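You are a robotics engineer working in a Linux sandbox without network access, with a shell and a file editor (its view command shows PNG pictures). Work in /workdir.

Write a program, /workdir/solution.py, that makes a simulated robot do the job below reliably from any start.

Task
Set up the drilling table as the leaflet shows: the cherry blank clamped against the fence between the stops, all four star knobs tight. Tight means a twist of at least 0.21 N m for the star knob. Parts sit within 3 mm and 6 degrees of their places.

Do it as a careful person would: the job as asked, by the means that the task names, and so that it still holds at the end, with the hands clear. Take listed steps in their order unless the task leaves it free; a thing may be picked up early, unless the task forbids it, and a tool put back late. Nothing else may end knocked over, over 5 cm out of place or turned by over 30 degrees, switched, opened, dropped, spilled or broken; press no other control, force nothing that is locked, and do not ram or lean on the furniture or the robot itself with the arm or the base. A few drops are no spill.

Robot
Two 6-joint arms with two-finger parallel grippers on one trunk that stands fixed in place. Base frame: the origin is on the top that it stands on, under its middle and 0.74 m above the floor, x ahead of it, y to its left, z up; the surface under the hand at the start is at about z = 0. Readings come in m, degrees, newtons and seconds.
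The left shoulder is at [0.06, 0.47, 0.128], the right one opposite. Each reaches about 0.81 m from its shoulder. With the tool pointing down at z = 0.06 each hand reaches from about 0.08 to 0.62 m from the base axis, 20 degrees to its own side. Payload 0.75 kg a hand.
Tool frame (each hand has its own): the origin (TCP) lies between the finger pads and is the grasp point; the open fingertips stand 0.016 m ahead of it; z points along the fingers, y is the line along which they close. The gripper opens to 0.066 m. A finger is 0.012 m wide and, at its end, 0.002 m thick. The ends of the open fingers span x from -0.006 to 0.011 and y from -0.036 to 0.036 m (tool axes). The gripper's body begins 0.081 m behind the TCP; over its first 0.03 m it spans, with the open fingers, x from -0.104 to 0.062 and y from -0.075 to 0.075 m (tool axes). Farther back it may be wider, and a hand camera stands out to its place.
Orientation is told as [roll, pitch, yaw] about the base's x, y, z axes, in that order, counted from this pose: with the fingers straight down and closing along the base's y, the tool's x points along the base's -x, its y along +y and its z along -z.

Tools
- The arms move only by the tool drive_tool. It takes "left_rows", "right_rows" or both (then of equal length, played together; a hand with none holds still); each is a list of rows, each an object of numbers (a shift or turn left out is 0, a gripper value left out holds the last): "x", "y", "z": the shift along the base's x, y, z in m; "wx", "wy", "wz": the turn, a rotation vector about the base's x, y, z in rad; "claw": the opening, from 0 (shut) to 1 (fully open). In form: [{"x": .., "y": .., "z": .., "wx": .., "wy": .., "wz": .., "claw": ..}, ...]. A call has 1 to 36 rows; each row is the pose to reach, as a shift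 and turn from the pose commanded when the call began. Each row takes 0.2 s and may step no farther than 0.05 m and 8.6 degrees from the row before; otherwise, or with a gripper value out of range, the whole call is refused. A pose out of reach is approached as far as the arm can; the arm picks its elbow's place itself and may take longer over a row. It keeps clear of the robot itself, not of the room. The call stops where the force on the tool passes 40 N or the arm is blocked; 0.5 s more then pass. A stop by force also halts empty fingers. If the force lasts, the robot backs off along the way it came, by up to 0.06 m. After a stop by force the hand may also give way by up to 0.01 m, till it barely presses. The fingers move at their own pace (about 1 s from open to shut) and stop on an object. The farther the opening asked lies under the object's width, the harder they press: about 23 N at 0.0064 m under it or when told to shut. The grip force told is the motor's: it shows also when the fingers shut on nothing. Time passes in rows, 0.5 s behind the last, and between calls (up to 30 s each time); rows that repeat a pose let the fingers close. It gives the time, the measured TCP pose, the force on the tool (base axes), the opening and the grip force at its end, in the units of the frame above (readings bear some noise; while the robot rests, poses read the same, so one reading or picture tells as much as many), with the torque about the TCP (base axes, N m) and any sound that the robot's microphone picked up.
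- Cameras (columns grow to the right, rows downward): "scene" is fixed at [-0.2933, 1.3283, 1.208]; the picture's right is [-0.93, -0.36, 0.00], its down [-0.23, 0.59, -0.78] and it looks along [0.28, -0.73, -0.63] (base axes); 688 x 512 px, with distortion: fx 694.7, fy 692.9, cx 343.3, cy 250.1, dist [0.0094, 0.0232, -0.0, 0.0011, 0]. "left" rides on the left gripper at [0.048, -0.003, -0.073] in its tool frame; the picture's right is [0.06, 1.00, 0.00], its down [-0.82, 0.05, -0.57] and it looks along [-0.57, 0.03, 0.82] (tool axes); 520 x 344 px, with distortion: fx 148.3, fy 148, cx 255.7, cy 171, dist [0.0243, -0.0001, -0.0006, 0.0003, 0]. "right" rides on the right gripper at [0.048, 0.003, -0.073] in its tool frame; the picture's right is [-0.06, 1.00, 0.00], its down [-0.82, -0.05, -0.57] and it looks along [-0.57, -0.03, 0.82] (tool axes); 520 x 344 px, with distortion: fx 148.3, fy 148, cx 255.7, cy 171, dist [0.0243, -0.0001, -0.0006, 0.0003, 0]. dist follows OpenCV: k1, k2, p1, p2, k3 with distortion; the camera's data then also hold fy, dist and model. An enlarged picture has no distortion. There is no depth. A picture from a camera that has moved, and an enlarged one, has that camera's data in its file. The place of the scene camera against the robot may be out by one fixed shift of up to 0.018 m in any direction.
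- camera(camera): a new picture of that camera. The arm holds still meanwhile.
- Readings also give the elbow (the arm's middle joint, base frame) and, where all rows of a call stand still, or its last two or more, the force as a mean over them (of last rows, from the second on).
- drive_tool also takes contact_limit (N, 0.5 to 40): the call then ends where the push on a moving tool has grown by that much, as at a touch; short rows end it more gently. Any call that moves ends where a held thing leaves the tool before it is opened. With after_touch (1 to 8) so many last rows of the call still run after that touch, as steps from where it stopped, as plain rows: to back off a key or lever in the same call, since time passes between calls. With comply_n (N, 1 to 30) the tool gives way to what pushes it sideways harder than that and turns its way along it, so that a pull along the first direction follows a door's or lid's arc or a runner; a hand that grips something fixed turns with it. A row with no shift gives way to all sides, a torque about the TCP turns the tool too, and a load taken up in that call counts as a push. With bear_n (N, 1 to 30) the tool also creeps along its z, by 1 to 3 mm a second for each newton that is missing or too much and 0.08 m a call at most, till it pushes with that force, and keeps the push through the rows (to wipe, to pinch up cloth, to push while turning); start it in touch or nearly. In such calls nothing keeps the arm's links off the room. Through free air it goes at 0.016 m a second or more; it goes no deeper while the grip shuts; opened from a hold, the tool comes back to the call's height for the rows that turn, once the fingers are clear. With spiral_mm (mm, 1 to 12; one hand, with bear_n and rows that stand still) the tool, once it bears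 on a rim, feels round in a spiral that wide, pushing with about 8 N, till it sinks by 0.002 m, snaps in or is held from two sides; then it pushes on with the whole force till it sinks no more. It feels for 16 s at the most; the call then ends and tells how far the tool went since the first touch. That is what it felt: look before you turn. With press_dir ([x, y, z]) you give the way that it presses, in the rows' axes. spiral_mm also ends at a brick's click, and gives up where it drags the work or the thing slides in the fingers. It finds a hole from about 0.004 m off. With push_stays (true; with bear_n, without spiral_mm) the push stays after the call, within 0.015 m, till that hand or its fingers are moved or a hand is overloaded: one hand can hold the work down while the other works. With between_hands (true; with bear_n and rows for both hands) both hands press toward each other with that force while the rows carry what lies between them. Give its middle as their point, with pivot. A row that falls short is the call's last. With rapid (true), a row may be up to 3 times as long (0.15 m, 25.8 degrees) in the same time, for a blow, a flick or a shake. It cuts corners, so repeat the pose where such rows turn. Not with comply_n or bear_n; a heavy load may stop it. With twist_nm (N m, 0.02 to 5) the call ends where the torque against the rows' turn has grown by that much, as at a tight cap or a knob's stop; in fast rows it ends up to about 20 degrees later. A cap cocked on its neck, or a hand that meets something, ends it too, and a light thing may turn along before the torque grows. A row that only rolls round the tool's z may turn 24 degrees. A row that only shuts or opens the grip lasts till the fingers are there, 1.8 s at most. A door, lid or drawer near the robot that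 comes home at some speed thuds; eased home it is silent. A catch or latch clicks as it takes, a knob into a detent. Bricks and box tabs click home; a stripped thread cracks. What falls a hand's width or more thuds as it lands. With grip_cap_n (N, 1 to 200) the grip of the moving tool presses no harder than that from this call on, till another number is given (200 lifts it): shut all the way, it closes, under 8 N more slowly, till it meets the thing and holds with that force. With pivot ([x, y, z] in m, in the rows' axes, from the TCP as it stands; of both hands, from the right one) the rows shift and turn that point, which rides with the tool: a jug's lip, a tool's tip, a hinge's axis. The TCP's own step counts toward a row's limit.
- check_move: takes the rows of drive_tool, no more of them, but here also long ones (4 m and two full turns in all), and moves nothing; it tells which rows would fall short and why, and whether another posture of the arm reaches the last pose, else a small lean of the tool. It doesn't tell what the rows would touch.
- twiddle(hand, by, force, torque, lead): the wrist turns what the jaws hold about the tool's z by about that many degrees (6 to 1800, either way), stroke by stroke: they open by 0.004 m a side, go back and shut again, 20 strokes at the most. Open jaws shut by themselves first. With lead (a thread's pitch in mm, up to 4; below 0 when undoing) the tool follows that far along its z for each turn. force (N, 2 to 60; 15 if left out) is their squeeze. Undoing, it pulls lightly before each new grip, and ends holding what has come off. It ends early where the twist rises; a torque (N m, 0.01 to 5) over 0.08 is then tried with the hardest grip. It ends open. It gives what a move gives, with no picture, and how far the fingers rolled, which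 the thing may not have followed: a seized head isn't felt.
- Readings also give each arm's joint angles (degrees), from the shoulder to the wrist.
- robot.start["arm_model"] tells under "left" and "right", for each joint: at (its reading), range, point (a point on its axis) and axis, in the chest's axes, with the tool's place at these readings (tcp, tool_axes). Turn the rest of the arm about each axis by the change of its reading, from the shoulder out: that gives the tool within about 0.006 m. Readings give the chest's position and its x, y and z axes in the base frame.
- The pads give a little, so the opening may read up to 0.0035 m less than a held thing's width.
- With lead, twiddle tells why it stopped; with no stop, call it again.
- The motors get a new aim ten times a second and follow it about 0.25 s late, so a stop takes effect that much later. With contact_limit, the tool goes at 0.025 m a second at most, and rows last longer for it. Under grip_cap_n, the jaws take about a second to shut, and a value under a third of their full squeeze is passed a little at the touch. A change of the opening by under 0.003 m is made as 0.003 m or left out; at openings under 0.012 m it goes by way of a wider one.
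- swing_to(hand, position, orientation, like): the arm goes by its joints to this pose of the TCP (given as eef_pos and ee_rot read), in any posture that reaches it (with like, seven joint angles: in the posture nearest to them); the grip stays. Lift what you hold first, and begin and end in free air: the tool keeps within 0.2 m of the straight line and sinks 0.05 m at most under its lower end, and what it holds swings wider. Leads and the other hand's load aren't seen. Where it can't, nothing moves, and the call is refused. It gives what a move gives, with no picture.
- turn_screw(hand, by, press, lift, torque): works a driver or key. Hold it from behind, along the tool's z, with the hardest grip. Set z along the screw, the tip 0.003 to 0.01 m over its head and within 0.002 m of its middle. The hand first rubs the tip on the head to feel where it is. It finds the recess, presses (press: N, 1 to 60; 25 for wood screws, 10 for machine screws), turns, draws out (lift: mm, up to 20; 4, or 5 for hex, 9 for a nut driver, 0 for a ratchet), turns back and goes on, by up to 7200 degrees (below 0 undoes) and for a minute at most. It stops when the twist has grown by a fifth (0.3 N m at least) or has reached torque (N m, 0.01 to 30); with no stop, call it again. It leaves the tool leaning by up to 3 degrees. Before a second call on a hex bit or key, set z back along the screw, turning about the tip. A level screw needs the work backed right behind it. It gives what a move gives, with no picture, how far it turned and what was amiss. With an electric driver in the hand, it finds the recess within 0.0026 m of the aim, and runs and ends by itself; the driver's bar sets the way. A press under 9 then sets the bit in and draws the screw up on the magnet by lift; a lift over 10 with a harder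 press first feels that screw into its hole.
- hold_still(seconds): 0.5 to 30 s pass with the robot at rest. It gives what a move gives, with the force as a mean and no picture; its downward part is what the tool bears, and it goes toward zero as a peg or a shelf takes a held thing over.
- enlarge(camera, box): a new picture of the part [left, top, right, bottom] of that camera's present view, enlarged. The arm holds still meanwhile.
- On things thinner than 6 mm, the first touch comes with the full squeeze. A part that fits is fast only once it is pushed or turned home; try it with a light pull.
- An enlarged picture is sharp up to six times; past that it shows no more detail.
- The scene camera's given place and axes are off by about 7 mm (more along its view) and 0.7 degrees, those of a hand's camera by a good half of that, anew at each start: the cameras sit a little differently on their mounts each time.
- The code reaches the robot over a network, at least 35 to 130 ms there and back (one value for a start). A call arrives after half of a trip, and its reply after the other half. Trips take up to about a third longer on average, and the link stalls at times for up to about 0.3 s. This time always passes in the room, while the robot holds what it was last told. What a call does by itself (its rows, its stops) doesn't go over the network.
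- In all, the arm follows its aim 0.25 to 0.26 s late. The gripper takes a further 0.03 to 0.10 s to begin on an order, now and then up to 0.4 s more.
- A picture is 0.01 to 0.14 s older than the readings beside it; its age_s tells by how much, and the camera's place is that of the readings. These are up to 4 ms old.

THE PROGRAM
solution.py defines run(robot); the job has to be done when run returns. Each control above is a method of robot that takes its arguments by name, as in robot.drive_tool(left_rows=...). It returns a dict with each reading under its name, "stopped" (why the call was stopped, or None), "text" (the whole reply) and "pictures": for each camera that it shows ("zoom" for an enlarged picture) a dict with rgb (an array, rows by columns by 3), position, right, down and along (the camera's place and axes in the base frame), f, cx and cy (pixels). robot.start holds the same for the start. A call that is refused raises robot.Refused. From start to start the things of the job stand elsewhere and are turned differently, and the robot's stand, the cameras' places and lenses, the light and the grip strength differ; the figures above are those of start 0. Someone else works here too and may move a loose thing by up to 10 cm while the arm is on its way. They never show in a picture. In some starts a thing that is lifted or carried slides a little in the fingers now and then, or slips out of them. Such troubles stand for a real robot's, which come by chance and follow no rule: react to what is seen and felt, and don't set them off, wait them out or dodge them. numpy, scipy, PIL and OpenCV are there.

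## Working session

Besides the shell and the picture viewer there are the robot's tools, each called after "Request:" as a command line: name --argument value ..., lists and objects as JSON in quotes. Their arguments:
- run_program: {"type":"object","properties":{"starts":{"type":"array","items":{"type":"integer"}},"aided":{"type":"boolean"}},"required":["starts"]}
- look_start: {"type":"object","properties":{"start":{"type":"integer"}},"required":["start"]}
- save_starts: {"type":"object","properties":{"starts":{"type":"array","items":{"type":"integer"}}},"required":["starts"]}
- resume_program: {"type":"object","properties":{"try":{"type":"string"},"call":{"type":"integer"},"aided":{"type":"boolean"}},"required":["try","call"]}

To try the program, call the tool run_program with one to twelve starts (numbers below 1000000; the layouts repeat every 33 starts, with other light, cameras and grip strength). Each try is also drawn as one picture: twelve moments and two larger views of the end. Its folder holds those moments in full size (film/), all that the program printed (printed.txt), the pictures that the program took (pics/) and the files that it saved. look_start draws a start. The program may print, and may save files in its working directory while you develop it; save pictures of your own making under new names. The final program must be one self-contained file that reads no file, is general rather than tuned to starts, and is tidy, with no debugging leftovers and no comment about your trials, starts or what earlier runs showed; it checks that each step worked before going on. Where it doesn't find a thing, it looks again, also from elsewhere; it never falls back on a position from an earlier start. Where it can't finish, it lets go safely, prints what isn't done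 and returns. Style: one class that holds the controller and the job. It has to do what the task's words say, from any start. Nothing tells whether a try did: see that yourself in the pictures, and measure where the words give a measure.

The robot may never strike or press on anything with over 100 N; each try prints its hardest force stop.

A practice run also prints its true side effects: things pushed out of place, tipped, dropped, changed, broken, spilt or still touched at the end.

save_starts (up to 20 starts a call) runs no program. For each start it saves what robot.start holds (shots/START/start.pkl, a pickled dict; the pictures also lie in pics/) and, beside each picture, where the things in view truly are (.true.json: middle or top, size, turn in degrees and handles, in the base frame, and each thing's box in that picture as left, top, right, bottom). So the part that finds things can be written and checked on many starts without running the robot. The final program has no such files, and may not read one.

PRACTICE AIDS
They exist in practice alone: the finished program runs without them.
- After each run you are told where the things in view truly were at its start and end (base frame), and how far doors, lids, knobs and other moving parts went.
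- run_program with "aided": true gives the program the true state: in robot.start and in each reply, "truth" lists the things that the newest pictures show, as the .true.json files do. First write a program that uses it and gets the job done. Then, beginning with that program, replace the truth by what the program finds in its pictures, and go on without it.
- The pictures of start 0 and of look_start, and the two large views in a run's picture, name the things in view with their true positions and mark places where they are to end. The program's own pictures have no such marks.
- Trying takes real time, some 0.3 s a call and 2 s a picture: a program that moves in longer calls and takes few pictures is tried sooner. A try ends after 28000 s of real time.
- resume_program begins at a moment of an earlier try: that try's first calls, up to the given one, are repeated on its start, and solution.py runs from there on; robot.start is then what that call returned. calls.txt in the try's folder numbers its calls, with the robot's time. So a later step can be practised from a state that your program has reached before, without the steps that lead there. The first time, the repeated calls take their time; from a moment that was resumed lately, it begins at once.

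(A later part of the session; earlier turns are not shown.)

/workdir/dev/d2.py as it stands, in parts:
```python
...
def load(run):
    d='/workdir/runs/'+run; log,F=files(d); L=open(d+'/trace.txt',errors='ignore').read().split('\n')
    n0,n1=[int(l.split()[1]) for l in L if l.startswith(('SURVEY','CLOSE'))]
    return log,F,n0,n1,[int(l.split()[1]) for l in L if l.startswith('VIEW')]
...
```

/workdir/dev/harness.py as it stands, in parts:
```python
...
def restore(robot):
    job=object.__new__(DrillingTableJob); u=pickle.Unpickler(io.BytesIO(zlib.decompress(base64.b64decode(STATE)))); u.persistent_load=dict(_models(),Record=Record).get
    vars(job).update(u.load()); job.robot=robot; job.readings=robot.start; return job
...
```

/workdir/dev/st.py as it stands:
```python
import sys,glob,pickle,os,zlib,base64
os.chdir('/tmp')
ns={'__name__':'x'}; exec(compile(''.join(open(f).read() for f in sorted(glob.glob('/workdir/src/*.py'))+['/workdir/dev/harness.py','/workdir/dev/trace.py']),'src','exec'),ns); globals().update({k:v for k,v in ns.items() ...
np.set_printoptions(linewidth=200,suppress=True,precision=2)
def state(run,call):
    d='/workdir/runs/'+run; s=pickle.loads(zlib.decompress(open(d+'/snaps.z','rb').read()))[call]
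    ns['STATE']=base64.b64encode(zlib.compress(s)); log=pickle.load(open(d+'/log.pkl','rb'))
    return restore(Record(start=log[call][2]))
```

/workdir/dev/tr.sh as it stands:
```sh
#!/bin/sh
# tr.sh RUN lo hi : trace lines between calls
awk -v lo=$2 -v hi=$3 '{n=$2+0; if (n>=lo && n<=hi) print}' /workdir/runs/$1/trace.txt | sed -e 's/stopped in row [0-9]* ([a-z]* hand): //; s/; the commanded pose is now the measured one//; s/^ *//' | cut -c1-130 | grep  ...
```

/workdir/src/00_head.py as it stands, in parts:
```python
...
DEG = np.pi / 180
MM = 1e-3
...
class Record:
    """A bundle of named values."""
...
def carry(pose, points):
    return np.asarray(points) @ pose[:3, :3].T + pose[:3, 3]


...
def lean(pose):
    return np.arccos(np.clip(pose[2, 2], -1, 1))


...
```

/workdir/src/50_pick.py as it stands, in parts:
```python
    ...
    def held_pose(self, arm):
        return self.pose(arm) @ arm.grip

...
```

```bash
cd /workdir; cat > dev/ds.sh <<'E'
#!/bin/sh
# short story of a drop run
for d in "$@"; do echo "== $d"; grep -a -E "DROPPED|GAVE|EVENT|survey|plan |recognise|INSTALLED|(pick|sink|deliver|examine|check_grip|approach|look_over) [0-9-]+ (False|None)" /workdir/runs/$d/trace.txt | sed -e 's/stopped in row [0-9]* ([a-z]* hand): //; s/; the commanded pose is now the measured one//; s/^ *//; s/\.0\b//g; s/^install \([0-9-]*\) INSTALLED \([a-z -]*\).*/OK \2/; s/^survey \([0-9-]*\).*[ \[].\([a-z]*@[0-9]*\).*/survey \1 \2/; s/^survey \([0-9-]*\) \[.*/survey \1/' | tr -d "'," | grep -v -E "^approach" | cut -c1-110; done
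E
sh dev/ds.sh 032_start8
```

```text
== 032_start8
survey 45-81
plan 82-82 backer insert cost 4 left at [523 430 21] slant 7 via None
EVENT 95 left None thud [] held backer insert 524 430 149.1 39
DROPPED 96 backer insert [524. 429. 131.]
survey 99-139 insert@90
deliver 83-139 False
plan 140-140 backer insert cost 21.6 left at [505 385 33] slant 48 via ([502 392 0] 0)
pick 141-144 False
deliver 141-144 False
plan 145-145 backer insert cost 22.2 left at [496 404 33] slant 47 via ([500 393 0] 0)
plan 172-172 backer insert cost 5.9 left at [503 393 21] slant 1 via None
EVENT 179 left the held thing left the tool None [] held backer insert 504.5 392.1 56.1 0.5
check_grip 180-179 False 101.2 344.4 35.1 0.1 -0.3 1.2
recognise 184-185 True backer insert lean 1 at [500. 398.   8.]
pick 173-185 False
deliver 173-185 False
plan 186-186 backer insert cost 7.7 left at [504 398 20] slant 5 via None
OK backer insert 
plan 219-219 maple fence cost 9.1 left at [239 65 37] slant 24 via None
EVENT 231 left None thud [] held maple fence 239.4 61.1 169.8 96.
DROPPED 232 maple fence [241.  61. 155.]
survey 235-274 fence@93
deliver 220-274 False
plan 275-276 maple fence cost 37.2 left at [182 59 39] slant 13 via ([166 63 11] 35)
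recognise 304-305 True maple fence lean 18 at [178. 128.  64.]
plan 306-306 maple fence cost 10.4 left at [176 124 71] slant 34 via None
recognise 316-317 True maple fence lean 33 at [182.  63.  35.]
pick 307-317 False
deliver 307-317 False
plan 318-318 maple fence cost 21.1 left at [187 61 43] slant 33 via ([229 145 0] 0)
plan 343-343 maple fence cost 11.3 left at [229 145 39] slant 30 via None
OK maple fence 
plan 376-377 star knob cost 7.2 right at [369 -189 24] slant 24 via None
DROPPED 391 star knob [ 378. -171.  139.]
survey 395-444 knob@177
deliver 378-444 False
plan 445-445 star knob cost 9.2 right at [161 -249 25] slant 29 via None
examine 447-448 False star knob 0.07 -221.8 -304.9 2.3 -0 -1.4 -167.5
survey 449-498 knob@177
pick 446-498 False
deliver 446-498 False
plan 499-500 star knob cost 10.5 left at [168 -179 25] slant 37 via None
OK star knob 
plan 593-594 star knob cost 8.1 right at [227 -383 24] slant 0 via ([224 -35 0] 0)
plan 622-623 star knob cost 2.1 left at [225 -37 24] slant 7 via None
OK star knob 
plan 656-656 stop block cost 17.8 left at [163 332 64] slant 0 via ([227 55 0] 0)
DROPPED 669 stop block [226.  53. 137.]
survey 672-715 block@180
deliver 657-715 False
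plan 716-716 stop block cost 20.2 left at [386 387 64] slant 6 via ([227 55 0] 0)
plan 746-747 stop block cost 11.4 right at [226 55 64] slant 18 via None
OK stop block 
plan 781-782 stop block cost 34.6 left at [275 272 47] slant 48 via ([244 170 38] 90)
EVENT 794 left None thud [] held stop block 257.2 196.6 196.4 94
DROPPED 795 stop block [257. 197. 186.]
survey 798-837 block@90
deliver 783-837 False
plan 838-838 stop block cost 34.1 right at [198 119 25] slant 36 via ([238 -61 38] 90)
recognise 864-865 True stop block lean 90 at [224. -34.  37.]
plan 866-868 stop block cost 20 left at [209 -7 46] slant 54 via ([229 145 0] 0)
plan 894-894 stop block cost 3.8 left at [230 142 64] slant 0 via None
OK stop block 
plan 931-931 cherry blank cost 4.6 left at [479 282 21] slant 2 via None
DROPPED 944 cherry blank [478. 264. 134.]
survey 948-988 knob@177
deliver 932-988 False
plan 989-989 cherry blank cost 10.3 left at [472 272 20] slant 7 via None
OK cherry blank -
plan 1061-1062 walnut riser cost 3.6 right at [97 -170 28] slant 6 via None
EVENT 1074 right None thud [] held walnut riser 240.7 -44 157.5 -8
DROPPED 1075 walnut riser [238. -43. 157.]
survey 1078-1121 riser@90
deliver 1063-1121 False
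plan 1122-1122 walnut riser cost 5.3 right at [108 -312 28] slant 6 via None
OK walnut riser -
plan 1158-1158 walnut riser cost 32.5 right at [246 -40 26] slant 42 via ([229 130 20] 90)
recognise 1191-1192 True walnut riser lean 90 at [230. 146.  21.]
plan 1193-1193 walnut riser cost 16.9 left at [230 158 24] slant 42 via ([327 52 30] 0)
plan 1221-1221 walnut riser cost 0.7 left at [330 50 57] slant 0 via None
OK walnut riser -
plan 1257-1258 hold-down arm cost 7.1 right at [126 -65 18] slant 12 via None
OK hold-down arm -
plan 1291-1291 hold-down arm cost 8.8 right at [397 -261 18] slant 1 via ([210 -58 0] 0)
EVENT 1304 right None thud [] held hold-down arm 397.7 -263.4 139.5 3
DROPPED 1305 hold-down arm [ 398. -263.  133.]
survey 1308-1348 arm@90
deliver 1292-1348 False
plan 1349-1349 hold-down arm cost 35.8 right at [386 -280 14] slant 42 via ([373 -279 20] 90)
recognise 1374-1375 True hold-down arm lean 91 at [ 381. -285.   42.]
plan 1376-1376 hold-down arm cost 18.3 right at [391 -291 52] slant 55 via ([230 172 0] 0)
plan 1405-1406 hold-down arm cost 1.7 left at [229 135 18] slant 0 via None
OK hold-down arm -
plan 1446-1447 star knob cost 2.2 right at [322 -399 24] slant 6 via None
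EVENT 1460 right None thud [] held star knob 359.1 -339.8 149 1
DROPPED 1461 star knob [ 359. -340.  150.]
survey 1464-1507 knob@177
deliver 1448-1507 False
plan 1508-1508 star knob cost 36.9 right at [417 -155 21] slant 51 via ([326 42 49] 90)
recognise 1538-1539 True star knob lean 90 at [325.  50.  47.]
plan 1540-1541 star knob cost 21.7 left at [326 60 52] slant 42 via ([224 -35 0] 0)
plan 1568-1568 star knob cost 3.9 left at [224 -37 23] slant 12 via None
OK star knob -
plan 1608-1609 star knob cost 33.7 right at [261 -237 22] slant 46 via ([261 -250 19] 90)
recognise 1635-1636 False star knob lean 90 at [ 261. -239.   18.]
recognise 1638-1639 True star knob lean 89 at [ 261. -243.   15.]
plan 1640-1640 star knob cost 20 right at [261 -236 23] slant 47 via ([227 55 0] 0)
plan 1667-1669 star knob cost 0.2 left at [230 54 23] slant 2 via None
OK star knob -
```

```bash
cd /workdir; sh dev/ds.sh 032_start0 032_start2 | grep -v -E "^(deliver|EVENT.*thud)"
```

```text
== 032_start0
survey 45-81
plan 82-82 backer insert cost 1.8 left at [446 473 20] slant 0 via None
OK backer insert 
plan 117-117 maple fence cost 7.2 left at [225 26 38] slant 24 via None
OK maple fence 
plan 155-156 star knob cost 8.2 right at [292 -276 23] slant 30 via None
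DROPPED 169 star knob [ 339. -201.  159.]
survey 172-221 knob@89
plan 222-222 star knob cost 9.7 right at [352 -368 24] slant 23 via None
examine 224-225 False star knob 0.04 -51.3 -436.6 1.9 0.1 1.2 115.3
survey 226-275 knob@89
pick 223-275 False
plan 276-276 star knob cost 11.5 right at [280 -361 21] slant 31 via None
sink 297-371 False
plan 385-385 star knob cost 12.6 right at [280 -361 20] slant 23 via None
plan 420-422 star knob cost 9 left at [465 2 109] slant 32 via None
OK star knob 
plan 455-456 star knob cost 8 right at [227 -257 24] slant 2 via ([231 -24 0] 0)
DROPPED 470 star knob [ 250. -115.  145.]
survey 474-520 knob@89
plan 521-522 star knob cost 1.9 left at [140 -73 26] slant 7 via None
OK star knob 
plan 557-557 stop block cost 18.8 left at [270 426 62] slant 0 via ([229 66 0] 0)
DROPPED 570 stop block [250.  85. 181.]
survey 573-616 block@180
plan 617-617 stop block cost 21.3 left at [528 344 62] slant 6 via ([229 66 0] 0)
EVENT 625 left the held thing left the tool None [] held stop block 526.9 342 95.5 -11
check_grip 626-625 False 137.9 273.8 31.9 -0.1 0.6 -87.7
recognise 630-631 True stop block lean 0 at [527. 348.  27.]
pick 618-631 False
plan 632-632 stop block cost 22.4 left at [527 347 62] slant 6 via ([229 66 0] 0)
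plan 659-660 stop block cost 12.3 right at [229 65 64] slant 18 via None
OK stop block 
plan 697-698 stop block cost 34 left at [215 218 47] slant 42 via ([202 278 38] 90)
recognise 723-724 True stop block lean 90 at [206. 248.  37.]
plan 725-725 stop block cost 19.2 left at [206 215 44] slant 42 via ([329 68 30] 0)
plan 753-753 stop block cost 3 left at [332 65 93] slant 0 via None
OK stop block 
plan 787-787 cherry blank cost 2.7 left at [331 334 22] slant 6 via None
OK cherry blank -
plan 835-836 walnut riser cost 5 right at [430 -417 27] slant 6 via None
EVENT 843 right the held thing left the tool None [] held walnut riser 430.6 -415.8 64.3 78
check_grip 844-843 False 25.1 -484.2 37.1 0.7 0.1 -144.4
recognise 848-849 True walnut riser lean 0 at [ 425. -413.   15.]
pick 837-849 False
plan 850-850 walnut riser cost 6.2 right at [427 -413 28] slant 12 via None
DROPPED 863 walnut riser [ 434. -395.  142.]
survey 866-910 riser@19
plan 911-913 walnut riser cost 7 left at [103 -26 28] slant 1 via None
check_grip 921-922 False -288.9 -89.3 36.5 14.7 -15.7 -93.5
recognise 928-929 True walnut riser lean 18 at [103. -30.  15.]
pick 914-929 False
plan 930-931 walnut riser cost 7.6 right at [338 -472 27] slant 7 via None
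OK walnut riser -
plan 971-972 walnut riser cost 5.8 left at [104 -30 27] slant 1 via None
check_grip 980-981 False -289.7 -93.6 33.4 15 -16.1 -93.6
recognise 986-987 True walnut riser lean 18 at [103. -31.  15.]
pick 973-987 False
plan 988-988 walnut riser cost 8.2 left at [105 -31 27] slant 6 via None
DROPPED 1002 walnut riser [168.  -8. 140.]
survey 1005-1044 riser@90
plan 1045-1045 walnut riser cost 20.2 right at [202 -179 26] slant 42 via ([329 68 30] 0)
plan 1071-1073 walnut riser cost 3.3 left at [332 70 58] slant 0 via None
OK walnut riser -
plan 1110-1111 hold-down arm cost 9 right at [146 -253 17] slant 18 via None
OK hold-down arm -
plan 1149-1149 hold-down arm cost 9.9 right at [72 -144 17] slant 0 via ([218 -48 0] 0)
plan 1175-1176 hold-down arm cost 3.2 left at [236 -16 18] slant 1 via None
OK hold-down arm -
plan 1218-1219 star knob cost 2.9 right at [216 -329 23] slant 6 via None
OK star knob -
plan 1271-1271 star knob cost 19.1 right at [283 -250 26] slant 42 via ([227 156 0] 0)
DROPPED 1285 star knob [ 291. -164.  155.]
survey 1289-1329 knob@155
plan 1330-1330 star knob cost 30.8 right at [362 -209 26] slant 24 via ([227 145 19] 90)
recognise 1359-1360 True star knob lean 89 at [228. 159.  18.]
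plan 1361-1361 star knob cost 19.4 left at [228 166 25] slant 47 via ([228 159 0] 0)
plan 1389-1389 star knob cost 1 left at [228 156 18] slant 1 via None
plan 1420-1420 star knob cost 2.5 left at [349 137 98] slant 5 via None
plan 1467-1467 star knob cost 3.7 left at [348 138 98] slant 7 via None
plan 1499-1499 star knob cost 5.2 left at [348 137 98] slant 1 via None
plan 1531-1531 star knob cost 7 left at [349 137 97] slant 11 via None
plan 1620-1620 star knob cost 8.3 left at [347 139 98] slant 13 via None
OK star knob -
== 032_start2
survey 45-81
plan 82-82 backer insert cost 2.9 left at [592 390 20] slant 0 via None
DROPPED 99 backer insert [547. 371. 138.]
survey 102-142
plan 143-143 backer insert cost 5.6 left at [560 353 20] slant 6 via None
OK backer insert 
plan 177-177 maple fence cost 7.3 left at [179 29 39] slant 24 via None
DROPPED 190 maple fence [201.  24. 154.]
survey 194-233 fence@92
plan 234-235 maple fence cost 35.1 left at [179 31 40] slant 18 via ([322 79 41] 35)
recognise 261-262 True maple fence lean 88 at [291.  87.  41.]
plan 263-263 maple fence cost 35.9 left at [291 85 61] slant 18 via ([322 79 41] 35)
recognise 292-293 True maple fence lean 26 at [260.  86.  65.]
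plan 294-293 none
survey 294-334 fence@90
plan 335-335 maple fence cost 36 left at [287 92 70] slant 18 via ([322 79 41] 35)
recognise 360-361 True maple fence lean 24 at [238.  73.  50.]
plan 362-362 maple fence cost 10.1 left at [241 76 58] slant 30 via None
sink 377-397 False
plan 413-413 maple fence cost 11 left at [241 69 60] slant 31 via None
check_grip 426-427 False 70.7 -0.2 98 1 -0.3 -179.9
plan 439-439 maple fence cost 11.8 left at [248 67 74] slant 35 via None
pick 440-442 False
plan 443-443 maple fence cost 26.6 left at [252 73 85] slant 39 via None
recognise 453-454 True maple fence lean 1 at [308.  50.  59.]
pick 444-454 False
plan 455-454 none
survey 455-494
plan 495-494 none
survey 495-534
plan 535-534 none
GAVE UP the maple fence is not in its place
```

```bash
cd /workdir; sh dev/ds.sh 032_start4 032_start9 | grep -v -E "^(deliver|EVENT.*thud)"
```

```text
== 032_start4
survey 45-81
plan 82-82 backer insert cost 4.1 left at [386 426 18] slant 1 via None
DROPPED 95 backer insert [439. 342. 150.]
survey 98-140 insert@89
plan 141-140 none
survey 141-184 insert@82
plan 185-184 none
survey 185-225 insert@93
plan 226-225 none
survey 226-269 insert@98
plan 270-269 none
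GAVE UP the backer insert is not in its place
plan 270-271 maple fence cost 8.6 left at [200 68 37] slant 24 via None
DROPPED 284 maple fence [220.  59. 163.]
survey 287-326
plan 327-328 maple fence cost 9.5 left at [224 49 39] slant 24 via None
OK maple fence 
plan 373-374 star knob cost 7.2 right at [419 -279 23] slant 24 via None
DROPPED 387 star knob [ 441. -235.  143.]
survey 390-439
plan 440-440 star knob cost 8.9 right at [447 -276 24] slant 29 via None
OK star knob 
plan 470-471 star knob cost 9.8 left at [139 -185 24] slant 37 via None
DROPPED 485 star knob [ 188. -165.  135.]
survey 487-532
plan 533-534 star knob cost 2.9 left at [149 -22 25] slant 7 via None
OK star knob 
plan 565-565 stop block cost 18 left at [511 517 64] slant 0 via ([230 59 0] 0)
DROPPED 578 stop block [447. 240. 175.]
survey 581-624 block@89
plan 625-625 stop block cost 20.4 left at [183 301 63] slant 6 via ([230 59 0] 0)
plan 650-651 stop block cost 11.7 right at [231 58 64] slant 18 via None
OK stop block 
plan 685-686 stop block cost 34.4 left at [320 485 21] slant 42 via ([246 174 38] 90)
recognise 713-714 True stop block lean 90 at [231. 147.  37.]
plan 715-715 stop block cost 18.2 left at [213 118 41] slant 54 via ([330 58 30] 0)
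plan 741-741 stop block cost 2.8 left at [332 56 93] slant 1 via None
OK stop block 
plan 777-777 cherry blank cost 2.8 left at [361 327 23] slant 3 via None
OK cherry blank -
plan 842-843 walnut riser cost 3.6 right at [281 -318 27] slant 6 via None
DROPPED 856 walnut riser [ 293. -297.  144.]
survey 859-902 riser@19
plan 903-903 walnut riser cost 5.3 right at [430 -372 27] slant 6 via None
check_grip 931-932 False -44.9 -69.6 26.9 0.3 -0.3 0
sink 920-932 False
plan 944-944 walnut riser cost 6.6 right at [430 -372 27] slant 12 via None
OK walnut riser -
plan 979-979 walnut riser cost 9.5 right at [39 -206 27] slant 7 via ([230 59 0] 0)
DROPPED 992 walnut riser [171.  11. 155.]
survey 995-1036 riser@22
plan 1037-1039 walnut riser cost 7.5 left at [86 -63 27] slant 4 via None
OK walnut riser -
plan 1077-1078 hold-down arm cost 8.8 right at [83 -116 18] slant 19 via None
OK hold-down arm -
plan 1109-1109 hold-down arm cost 9.6 right at [476 -172 19] slant 6 via ([231 86 0] 0)
plan 1137-1138 hold-down arm cost 1.7 left at [230 52 19] slant 1 via None
OK hold-down arm -
plan 1175-1176 star knob cost 2.2 right at [362 -375 24] slant 6 via None
OK star knob -
plan 1206-1206 star knob cost 11.9 right at [209 -332 22] slant 42 via None
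OK star knob -
== 032_start9
survey 45-81
plan 82-82 backer insert cost 17.3 left at [280 323 19] slant 12 via ([328 -37 30] 0)
DROPPED 96 backer insert [304. 282. 150.]
survey 99-139
plan 140-140 backer insert cost 18.6 left at [230 328 20] slant 19 via ([328 -37 30] 0)
plan 165-166 backer insert cost 7 right at [329 -36 50] slant 6 via None
OK backer insert 
plan 198-198 maple fence cost 9.5 right at [229 -54 39] slant 30 via None
DROPPED 212 maple fence [229. -49. 156.]
survey 215-254
plan 255-256 maple fence cost 10.8 right at [224 -113 42] slant 32 via None
OK maple fence 
plan 296-296 star knob cost 2.8 right at [170 -296 23] slant 6 via None
DROPPED 309 star knob [ 211. -245.  163.]
survey 312-376 knob@88
plan 377-377 star knob cost 4.1 right at [204 -362 25] slant 11 via None
OK star knob 
plan 407-407 star knob cost 10.3 right at [303 -381 24] slant 36 via None
OK star knob 
plan 440-440 stop block cost 11.4 right at [98 113 63] slant 18 via None
OK stop block 
plan 476-477 stop block cost 9.8 left at [373 403 64] slant 12 via None
OK stop block 
plan 513-513 cherry blank cost 11.1 left at [311 222 21] slant 0 via ([228 -38 0] 0)
DROPPED 526 cherry blank [315. 145. 143.]
survey 530-570
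plan 571-571 cherry blank cost 18.7 left at [332 225 18] slant 8 via ([227 52 0] 0)
plan 597-598 cherry blank cost 4 right at [227 54 21] slant 6 via None
OK cherry blank -
plan 646-646 walnut riser cost 1.4 right at [482 -253 27] slant 1 via None
DROPPED 660 walnut riser [ 484. -251.  140.]
survey 663-706 riser@180
plan 707-707 walnut riser cost 4 right at [64 -73 27] slant 6 via None
OK walnut riser -
plan 741-741 walnut riser cost 34.8 right at [600 -289 22] slant 48 via ([328 -52 49] 90)
DROPPED 755 walnut riser [ 524. -237.  142.]
survey 758-798 riser@112
plan 799-798 none
survey 799-839 riser@112
plan 840-839 none
survey 840-880 riser@112
plan 881-880 none
survey 881-921 riser@112
plan 922-921 none
GAVE UP the walnut riser is not in its place
plan 922-922 hold-down arm cost 3.5 right at [379 -415 18] slant 1 via None
DROPPED 935 hold-down arm [ 380. -413.  134.]
survey 938-981 arm@179
plan 982-982 hold-down arm cost 5.9 right at [489 -361 18] slant 1 via None
OK hold-down arm -
plan 1019-1020 hold-down arm cost 40.5 right at [426 -486 13] slant 41 via ([232 -135 20] 90)
DROPPED 1034 hold-down arm [ 323. -270.  163.]
EVENT 1037 right None None [right hand out of reach approached as far as the arm can] held None 361.2 -262.9 2
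survey 1038-1078
plan 1079-1079 hold-down arm cost 13.1 right at [228 -175 18] slant 1 via ([228 -11 0] 0)
plan 1107-1108 hold-down arm cost 4.5 left at [227 -45 20] slant 8 via None
plan 1139-1139 hold-down arm cost 6.7 left at [379 33 67] slant 19 via None
plan 1172-1172 hold-down arm cost 8.7 left at [376 34 66] slant 12 via None
plan 1207-1207 hold-down arm cost 10.6 left at [373 33 65] slant 18 via None
plan 1253-1255 hold-down arm cost 12.3 left at [378 33 67] slant 20 via None
plan 1292-1292 hold-down arm cost 12 left at [379 33 67] slant 25 via None
plan 1329-1329 hold-down arm cost 14 left at [381 33 67] slant 12 via None
plan 1361-1361 hold-down arm cost 15.4 left at [382 32 67] slant 7 via None
plan 1393-1394 hold-down arm cost 15.9 right at [375 34 66] slant 43 via None
plan 1425-1427 hold-down arm cost 16.8 left at [377 32 67] slant 31 via None
plan 1460-1461 hold-down arm cost 17.4 right at [375 33 65] slant 48 via None
plan 1511-1512 hold-down arm cost 18.6 left at [385 33 66] slant 24 via None
pick 1513-1515 False
plan 1516-1516 hold-down arm cost 18.6 left at [373 33 66] slant 14 via None
plan 1554-1554 hold-down arm cost 19.5 left at [375 33 66] slant 6 via None
plan 1586-1588 hold-down arm cost 20.8 right at [374 33 66] slant 37 via None
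plan 1620-1620 hold-down arm cost 20.5 right at [375 32 66] slant 43 via None
GAVE UP the hold-down arm is not in its place
plan 1656-1656 star knob cost 0.3 right at [310 -353 22] slant 0 via None
DROPPED 1669 star knob [ 314. -354.  137.]
survey 1672-1715 knob@177
plan 1716-1716 star knob cost 2.6 right at [234 -472 25] slant 5 via None
OK star knob -
plan 1746-1746 star knob cost 35.6 right at [461 -278 20] slant 42 via ([228 -138 19] 90)
DROPPED 1760 star knob [ 261. -129.  142.]
survey 1764-1804
plan 1805-1805 star knob cost 5.9 right at [131 -221 25] slant 17 via None
OK star knob -
```

```bash
cd /workdir; sh dev/ds.sh 032_start18 | grep -v -E "^(deliver)"; sh dev/tr.sh 032_start8 343 376 "^m "; ls runs/032_start8 runs/032_start8/film
```

```text
== 032_start18
survey 45-81
plan 82-82 backer insert cost 3.1 left at [326 445 20] slant 0 via None
OK backer insert 
plan 114-114 maple fence cost 7.8 left at [215 35 38] slant 24 via None
DROPPED 127 maple fence [215.  35. 152.]
survey 131-170
plan 171-172 maple fence cost 9.5 left at [220 13 39] slant 30 via None
OK maple fence 
plan 206-207 star knob cost 8.3 right at [307 -350 24] slant 30 via None
OK star knob 
plan 240-240 star knob cost 7.8 right at [153 -228 24] slant 0 via ([225 -35 0] 0)
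plan 267-268 star knob cost 1.8 left at [226 -36 25] slant 7 via None
OK star knob 
plan 297-298 stop block cost 15.6 right at [58 140 63] slant 24 via None
EVENT 311 right None thud [] held stop block 172.6 -11.6 184.3 86
DROPPED 312 stop block [212.  89. 178.]
survey 314-363 block@89
plan 364-365 stop block cost 46.1 left at [133 -19 24] slant 48 via ([253 146 38] 90)
recognise 388-389 True stop block lean 90 at [224. 146.  38.]
plan 390-390 stop block cost 28.4 left at [190 146 42] slant 54 via ([225 -35 0] 0)
plan 416-417 stop block cost 13.7 right at [223 -34 64] slant 18 via None
OK stop block 
plan 452-453 stop block cost 34.4 left at [133 -19 24] slant 49 via ([253 146 38] 90)
examine 455-456 False stop block 0.05 -273.8 -112.8 13.6 23.2 -113 -114.8
survey 457-497
pick 454-497 False
plan 498-498 stop block cost 7.2 left at [603 463 65] slant 6 via None
DROPPED 511 stop block [550. 403. 175.]
survey 514-554 block@91
plan 555-554 none
survey 555-595 block@91
plan 596-595 none
survey 596-636 block@91
plan 637-636 none
survey 637-677 block@91
plan 678-677 none
GAVE UP the stop block is not in its place
plan 678-678 cherry blank cost 3.3 left at [379 310 19] slant 2 via None
DROPPED 691 cherry blank [379. 308. 134.]
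survey 694-734 blank@9
plan 735-735 cherry blank cost 17.3 left at [371 375 17] slant 9 via None
OK cherry blank -
plan 826-827 walnut riser cost 5.5 right at [428 -301 28] slant 13 via None
OK walnut riser -
plan 864-865 walnut riser cost 6.6 left at [145 -101 27] slant 18 via None
DROPPED 878 walnut riser [191. -72. 142.]
survey 881-920 riser@180
plan 921-921 walnut riser cost 33.5 right at [240 27 19] slant 42 via ([325 41 50] 90)
recognise 950-951 True walnut riser lean 90 at [326.  57.  50.]
plan 952-953 walnut riser cost 17.7 left at [326 65 56] slant 48 via ([224 145 0] 0)
EVENT 964 left the held thing left the tool None [] held walnut riser 202.4 135.5 148.2 -1
survey 968-1008 riser@180
plan 1009-1009 walnut riser cost 36 right at [68 -3 19] slant 42 via ([325 41 49] 90)
recognise 1037-1038 True walnut riser lean 90 at [324.  57.  49.]
plan 1039-1040 walnut riser cost 18.9 left at [325 65 55] slant 48 via ([224 145 0] 0)
plan 1070-1070 walnut riser cost 2.8 left at [225 143 27] slant 0 via None
OK walnut riser -
plan 1107-1109 hold-down arm cost 8.7 right at [54 -248 19] slant 18 via None
EVENT 1121 right None thud [] held hold-down arm 57 -245.4 147.1 -0
DROPPED 1122 hold-down arm [  57. -246.  132.]
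survey 1126-1169 arm@90
plan 1170-1170 hold-down arm cost 11.3 right at [74 -148 18] slant 12 via None
OK hold-down arm -
plan 1204-1205 hold-down arm cost 35 right at [3 -178 14] slant 41 via ([-11 -186 20] 90)
EVENT 1217 right None thud thud [] held hold-down arm -1.1 -184.5 164.8 12
EVENT 1218 right None thud [] held hold-down arm -1.1 -184.4 164.9 12
DROPPED 1218 hold-down arm [  -1. -185.  125.]
survey 1221-1260 arm@171
plan 1261-1260 none
survey 1261-1301 arm@173
plan 1302-1301 none
survey 1302-1342 arm@172
plan 1343-1342 none
survey 1343-1383 arm@172
plan 1384-1383 none
GAVE UP the hold-down arm is not in its place
plan 1387-1388 star knob cost 3 right at [244 -410 23] slant 6 via None
OK star knob -
plan 1427-1427 star knob cost 12 right at [244 -263 23] slant 42 via None
OK star knob -
allows 343-343 True 228.8 144.9 82.3 111.9 109.0 -30.0
plan 343-343 maple fence cost 11.3 left at [229.0, 145.0, 39.0] slant 30 via None
travel 344-344 True l z82.3 err -0.6 1.1 -0.8 0.3 -0.1 -0.0 F [-1, 1, -4]
examine 345-346 True maple fence 0.96 -165.0 90.1 0.0 0.2 -0.2 -180.0
follow 347-347 True l z68.5 err 0.5 -1.3 0.6 -0.1 0.0 -0.2 F [4, -4, -2]
follow 348-348 True l z38.8 err -0.4 -0.3 -0.4 0.1 0.2 -0.1 F [0, 0, -2]
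claw 349-349 0.0 -> 39.7 21.3 N
follow 350-350 True l z73.8 err 1.4 -1.3 2.2 -0.3 -0.4 -0.0 F [0, -1, -5]
check_grip 351-352 True -162.9 89.6 37.7 -0.7 0.7 180.0
pick 344-352 True
travel 353-353 True l z135.4 err 1.7 1.8 -0.9 0.4 -0.1 0.1 F [1, 0, -6]
check_grip 354-355 True 71.9 2.5 95.8 0.8 0.4 -179.4
follow 356-356 True l z130.9 err 1.1 1.0 -0.1 0.4 -0.2 -0.2 F [2, -1, -4]
follow 357-357 True l z130.9 err -0.1 0.4 1.4 -0.1 -0.2 0.0 F [-5, 2, -6]
check_grip 358-359 True 70.3 0.4 93.7 0.6 -0.1 -180.0
follow 360-360 True l z130.9 err -0.3 0.2 0.2 -0.0 0.0 -0.0 F [-9, 8, -8]
approach 353-360 ..
follow 361-361 True l z126.6 err 0.5 0.3 -0.2 -0.0 0.1 0.1 F [-5, 4, -7]
follow 362-362 True l z121.9 err 0.5 0.8 -2.3 0.2 0.1 0.1 F [-5, 4, -7]
lower 361-362 True level 53.2 miss 0.4 1.0 50.9 0.2 0.1 0.1
check_grip 363-364 True 69.6 0.4 80.9 0.1 0.2 -179.7
follow 365-365 True l z109.7 err 0.2 -0.4 -3.2 0.2 0.1 0.2 F [4, -3, -5]
follow 366-366 True l z96.5 err 0.5 0.5 -3.9 0.4 0.2 0.1 F [4, -3, -5]
follow 367-367 True l z82.6 err 0.4 -0.2 -3.2 0.2 0.3 0.2 F [6, -5, -4]
follow 368-368 True l z74.9 err 0.3 0.3 -0.4 0.2 -0.1 0.1 F [8, -5, -3]
follow 369-369 True l z70.0 err 0.2 -0.1 -0.9 0.0 -0.0 0.1 F [1, 0, -5]
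lower 365-369 True level 0.0 miss 0.3 -0.1 0.3 0.0 -0.0 0.1
check_grip 370-371 True 69.8 -1.7 29.7 0.0 0.2 179.9
sink 361-371 True
claw 372-372 49.0 -> 48.6 0.1 N
follow 373-373 True l z112.2 err -1.7 -0.8 -1.0 -0.1 0.2 0.0 F [-5, 4, -2]
let_go 372-373 None
examine 374-375 True maple fence 0.77 69.9 -1.3 29.9 -0.2 0.1 179.9
deliver 344-375 True
park 376-376 None
plan 376-377 star knob cost 7.2 right at [369.0, -189.0, 24.0] slant 24 via None
install 376-592 INSTALLED star knob 69.2 -69.1 82.9 0.4 0.3 45.7
runs/032_start8:
calls.txt
film
film.png
log.pkl
pics
printed.txt
snaps.z
solution.py
trace.txt

runs/032_start8/film:
00_0s.png
01_76s.png
02_184s.png
03_310s.png
04_523s.png
05_841s.png
06_1329s.png
07_1642s.png
08_2031s.png
09_2499s.png
10_3264s.png
11_4014s.png
```

```bash
cd /workdir; cat > dev/d9.py <<'E'
import sys; sys.path.insert(0,'/workdir/dev')
from st import *
for d in sorted(glob.glob('/workdir/runs/032_*')):
    run=d.split('/')[-1]; S=pickle.loads(zlib.decompress(open(d+'/snaps.z','rb').read())); log=pickle.load(open(d+'/log.pkl','rb')); s=''
    for l in open(d+'/trace.txt',errors='ignore'):
        if l.startswith('DROPPED'):
            n=int(l.split()[1]); ns['STATE']=base64.b64encode(zlib.compress(S[n-2])); job=restore(Record(start=log[n-2][2])); arm=[a for a in job.arms if a.held][0]
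            p=job.held_pose(arm); m=arm.held.model
            s+=' %s:%.0f/%.0f/t%.0f%s'%(m.name.split()[-1],carry(p,m.middle)[2]/MM,carry(p,m.corners)[:,2].min()/MM,lean(p)/DEG,'!' if log[n-1][2].get('heard') or log[n][2].get('heard') else '')
    print(run,s)
E
python3 dev/d9.py; cat runs/030_start40/printed.txt | tail -3; grep -a -E "EVENT" runs/030_start{39,40,46,54}/trace.txt | grep -v torque | cut -c1-170
```

```text
032_start0  knob:147/133/t37! knob:135/120/t45 block:149/115/t27! riser:132/110/t33 riser:131/111/t15 knob:143/128/t42!
032_start18  fence:204/112/t28 block:158/108/t48! block:155/110/t30 blank:169/111/t44 riser:129/110/t27 arm:139/112/t29! arm:157/112/t121!
032_start2  insert:144/111/t44 fence:165/110/t32
032_start4  insert:140/116/t26 fence:191/110/t40 knob:133/119/t26! knob:124/110/t29! block:155/111/t34 riser:135/114/t28! riser:144/120/t37
032_start8  insert:140/110/t37! fence:163/110/t43! knob:128/114/t39 block:156/113/t26 block:158/112/t109! blank:156/109/t32 riser:146/125/t25! arm:130/111/t27! knob:139/125/t30!
032_start9  insert:143/111/t43! fence:236/111/t38! knob:151/136/t40! blank:135/110/t35 riser:133/112/t26 riser:134/113/t166 arm:145/112/t34! arm:155/119/t122! knob:126/111/t31! knob:135/115/t103
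Stopped: the stop block is not in its place. Not done: fit the stops; lay the blank against the fence; fit the risers; fit the hold-down arms; tighten the arms' knobs; check the result.
cpu 240 calls 653
runs/030_start39/trace.txt:    EVENT 728 left stopped in row 9 (left hand): the held thing left the tool; the commanded pose is now the measured one thud [] held cherry b
runs/030_start40/trace.txt:    EVENT 499 left stopped in row 28 (left hand): the held thing left the tool; the commanded pose is now the measured one thud [] held stop bl
runs/030_start46/trace.txt:    EVENT 544 left None None ['left hand out of reach, approached as far as the arm can'] held None 181.3 396.7 67.5 34.
runs/030_start46/trace.txt:    EVENT 545 left None None ['left hand out of reach, approached as far as the arm can'] held None 180.9 396.7 67.2 35.
runs/030_start46/trace.txt:    EVENT 563 left stopped in row 9 (left hand): the held thing left the tool; the commanded pose is now the measured one None [] held stop blo
runs/030_start54/trace.txt:    EVENT 730 right stopped in row 6 (right hand): the held thing left the tool; the commanded pose is now the measured one None [] held cherry
runs/030_start54/trace.txt:    EVENT 741 right stopped in row 8 (right hand): the held thing left the tool; the commanded pose is now the measured one None [] held cherry
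```

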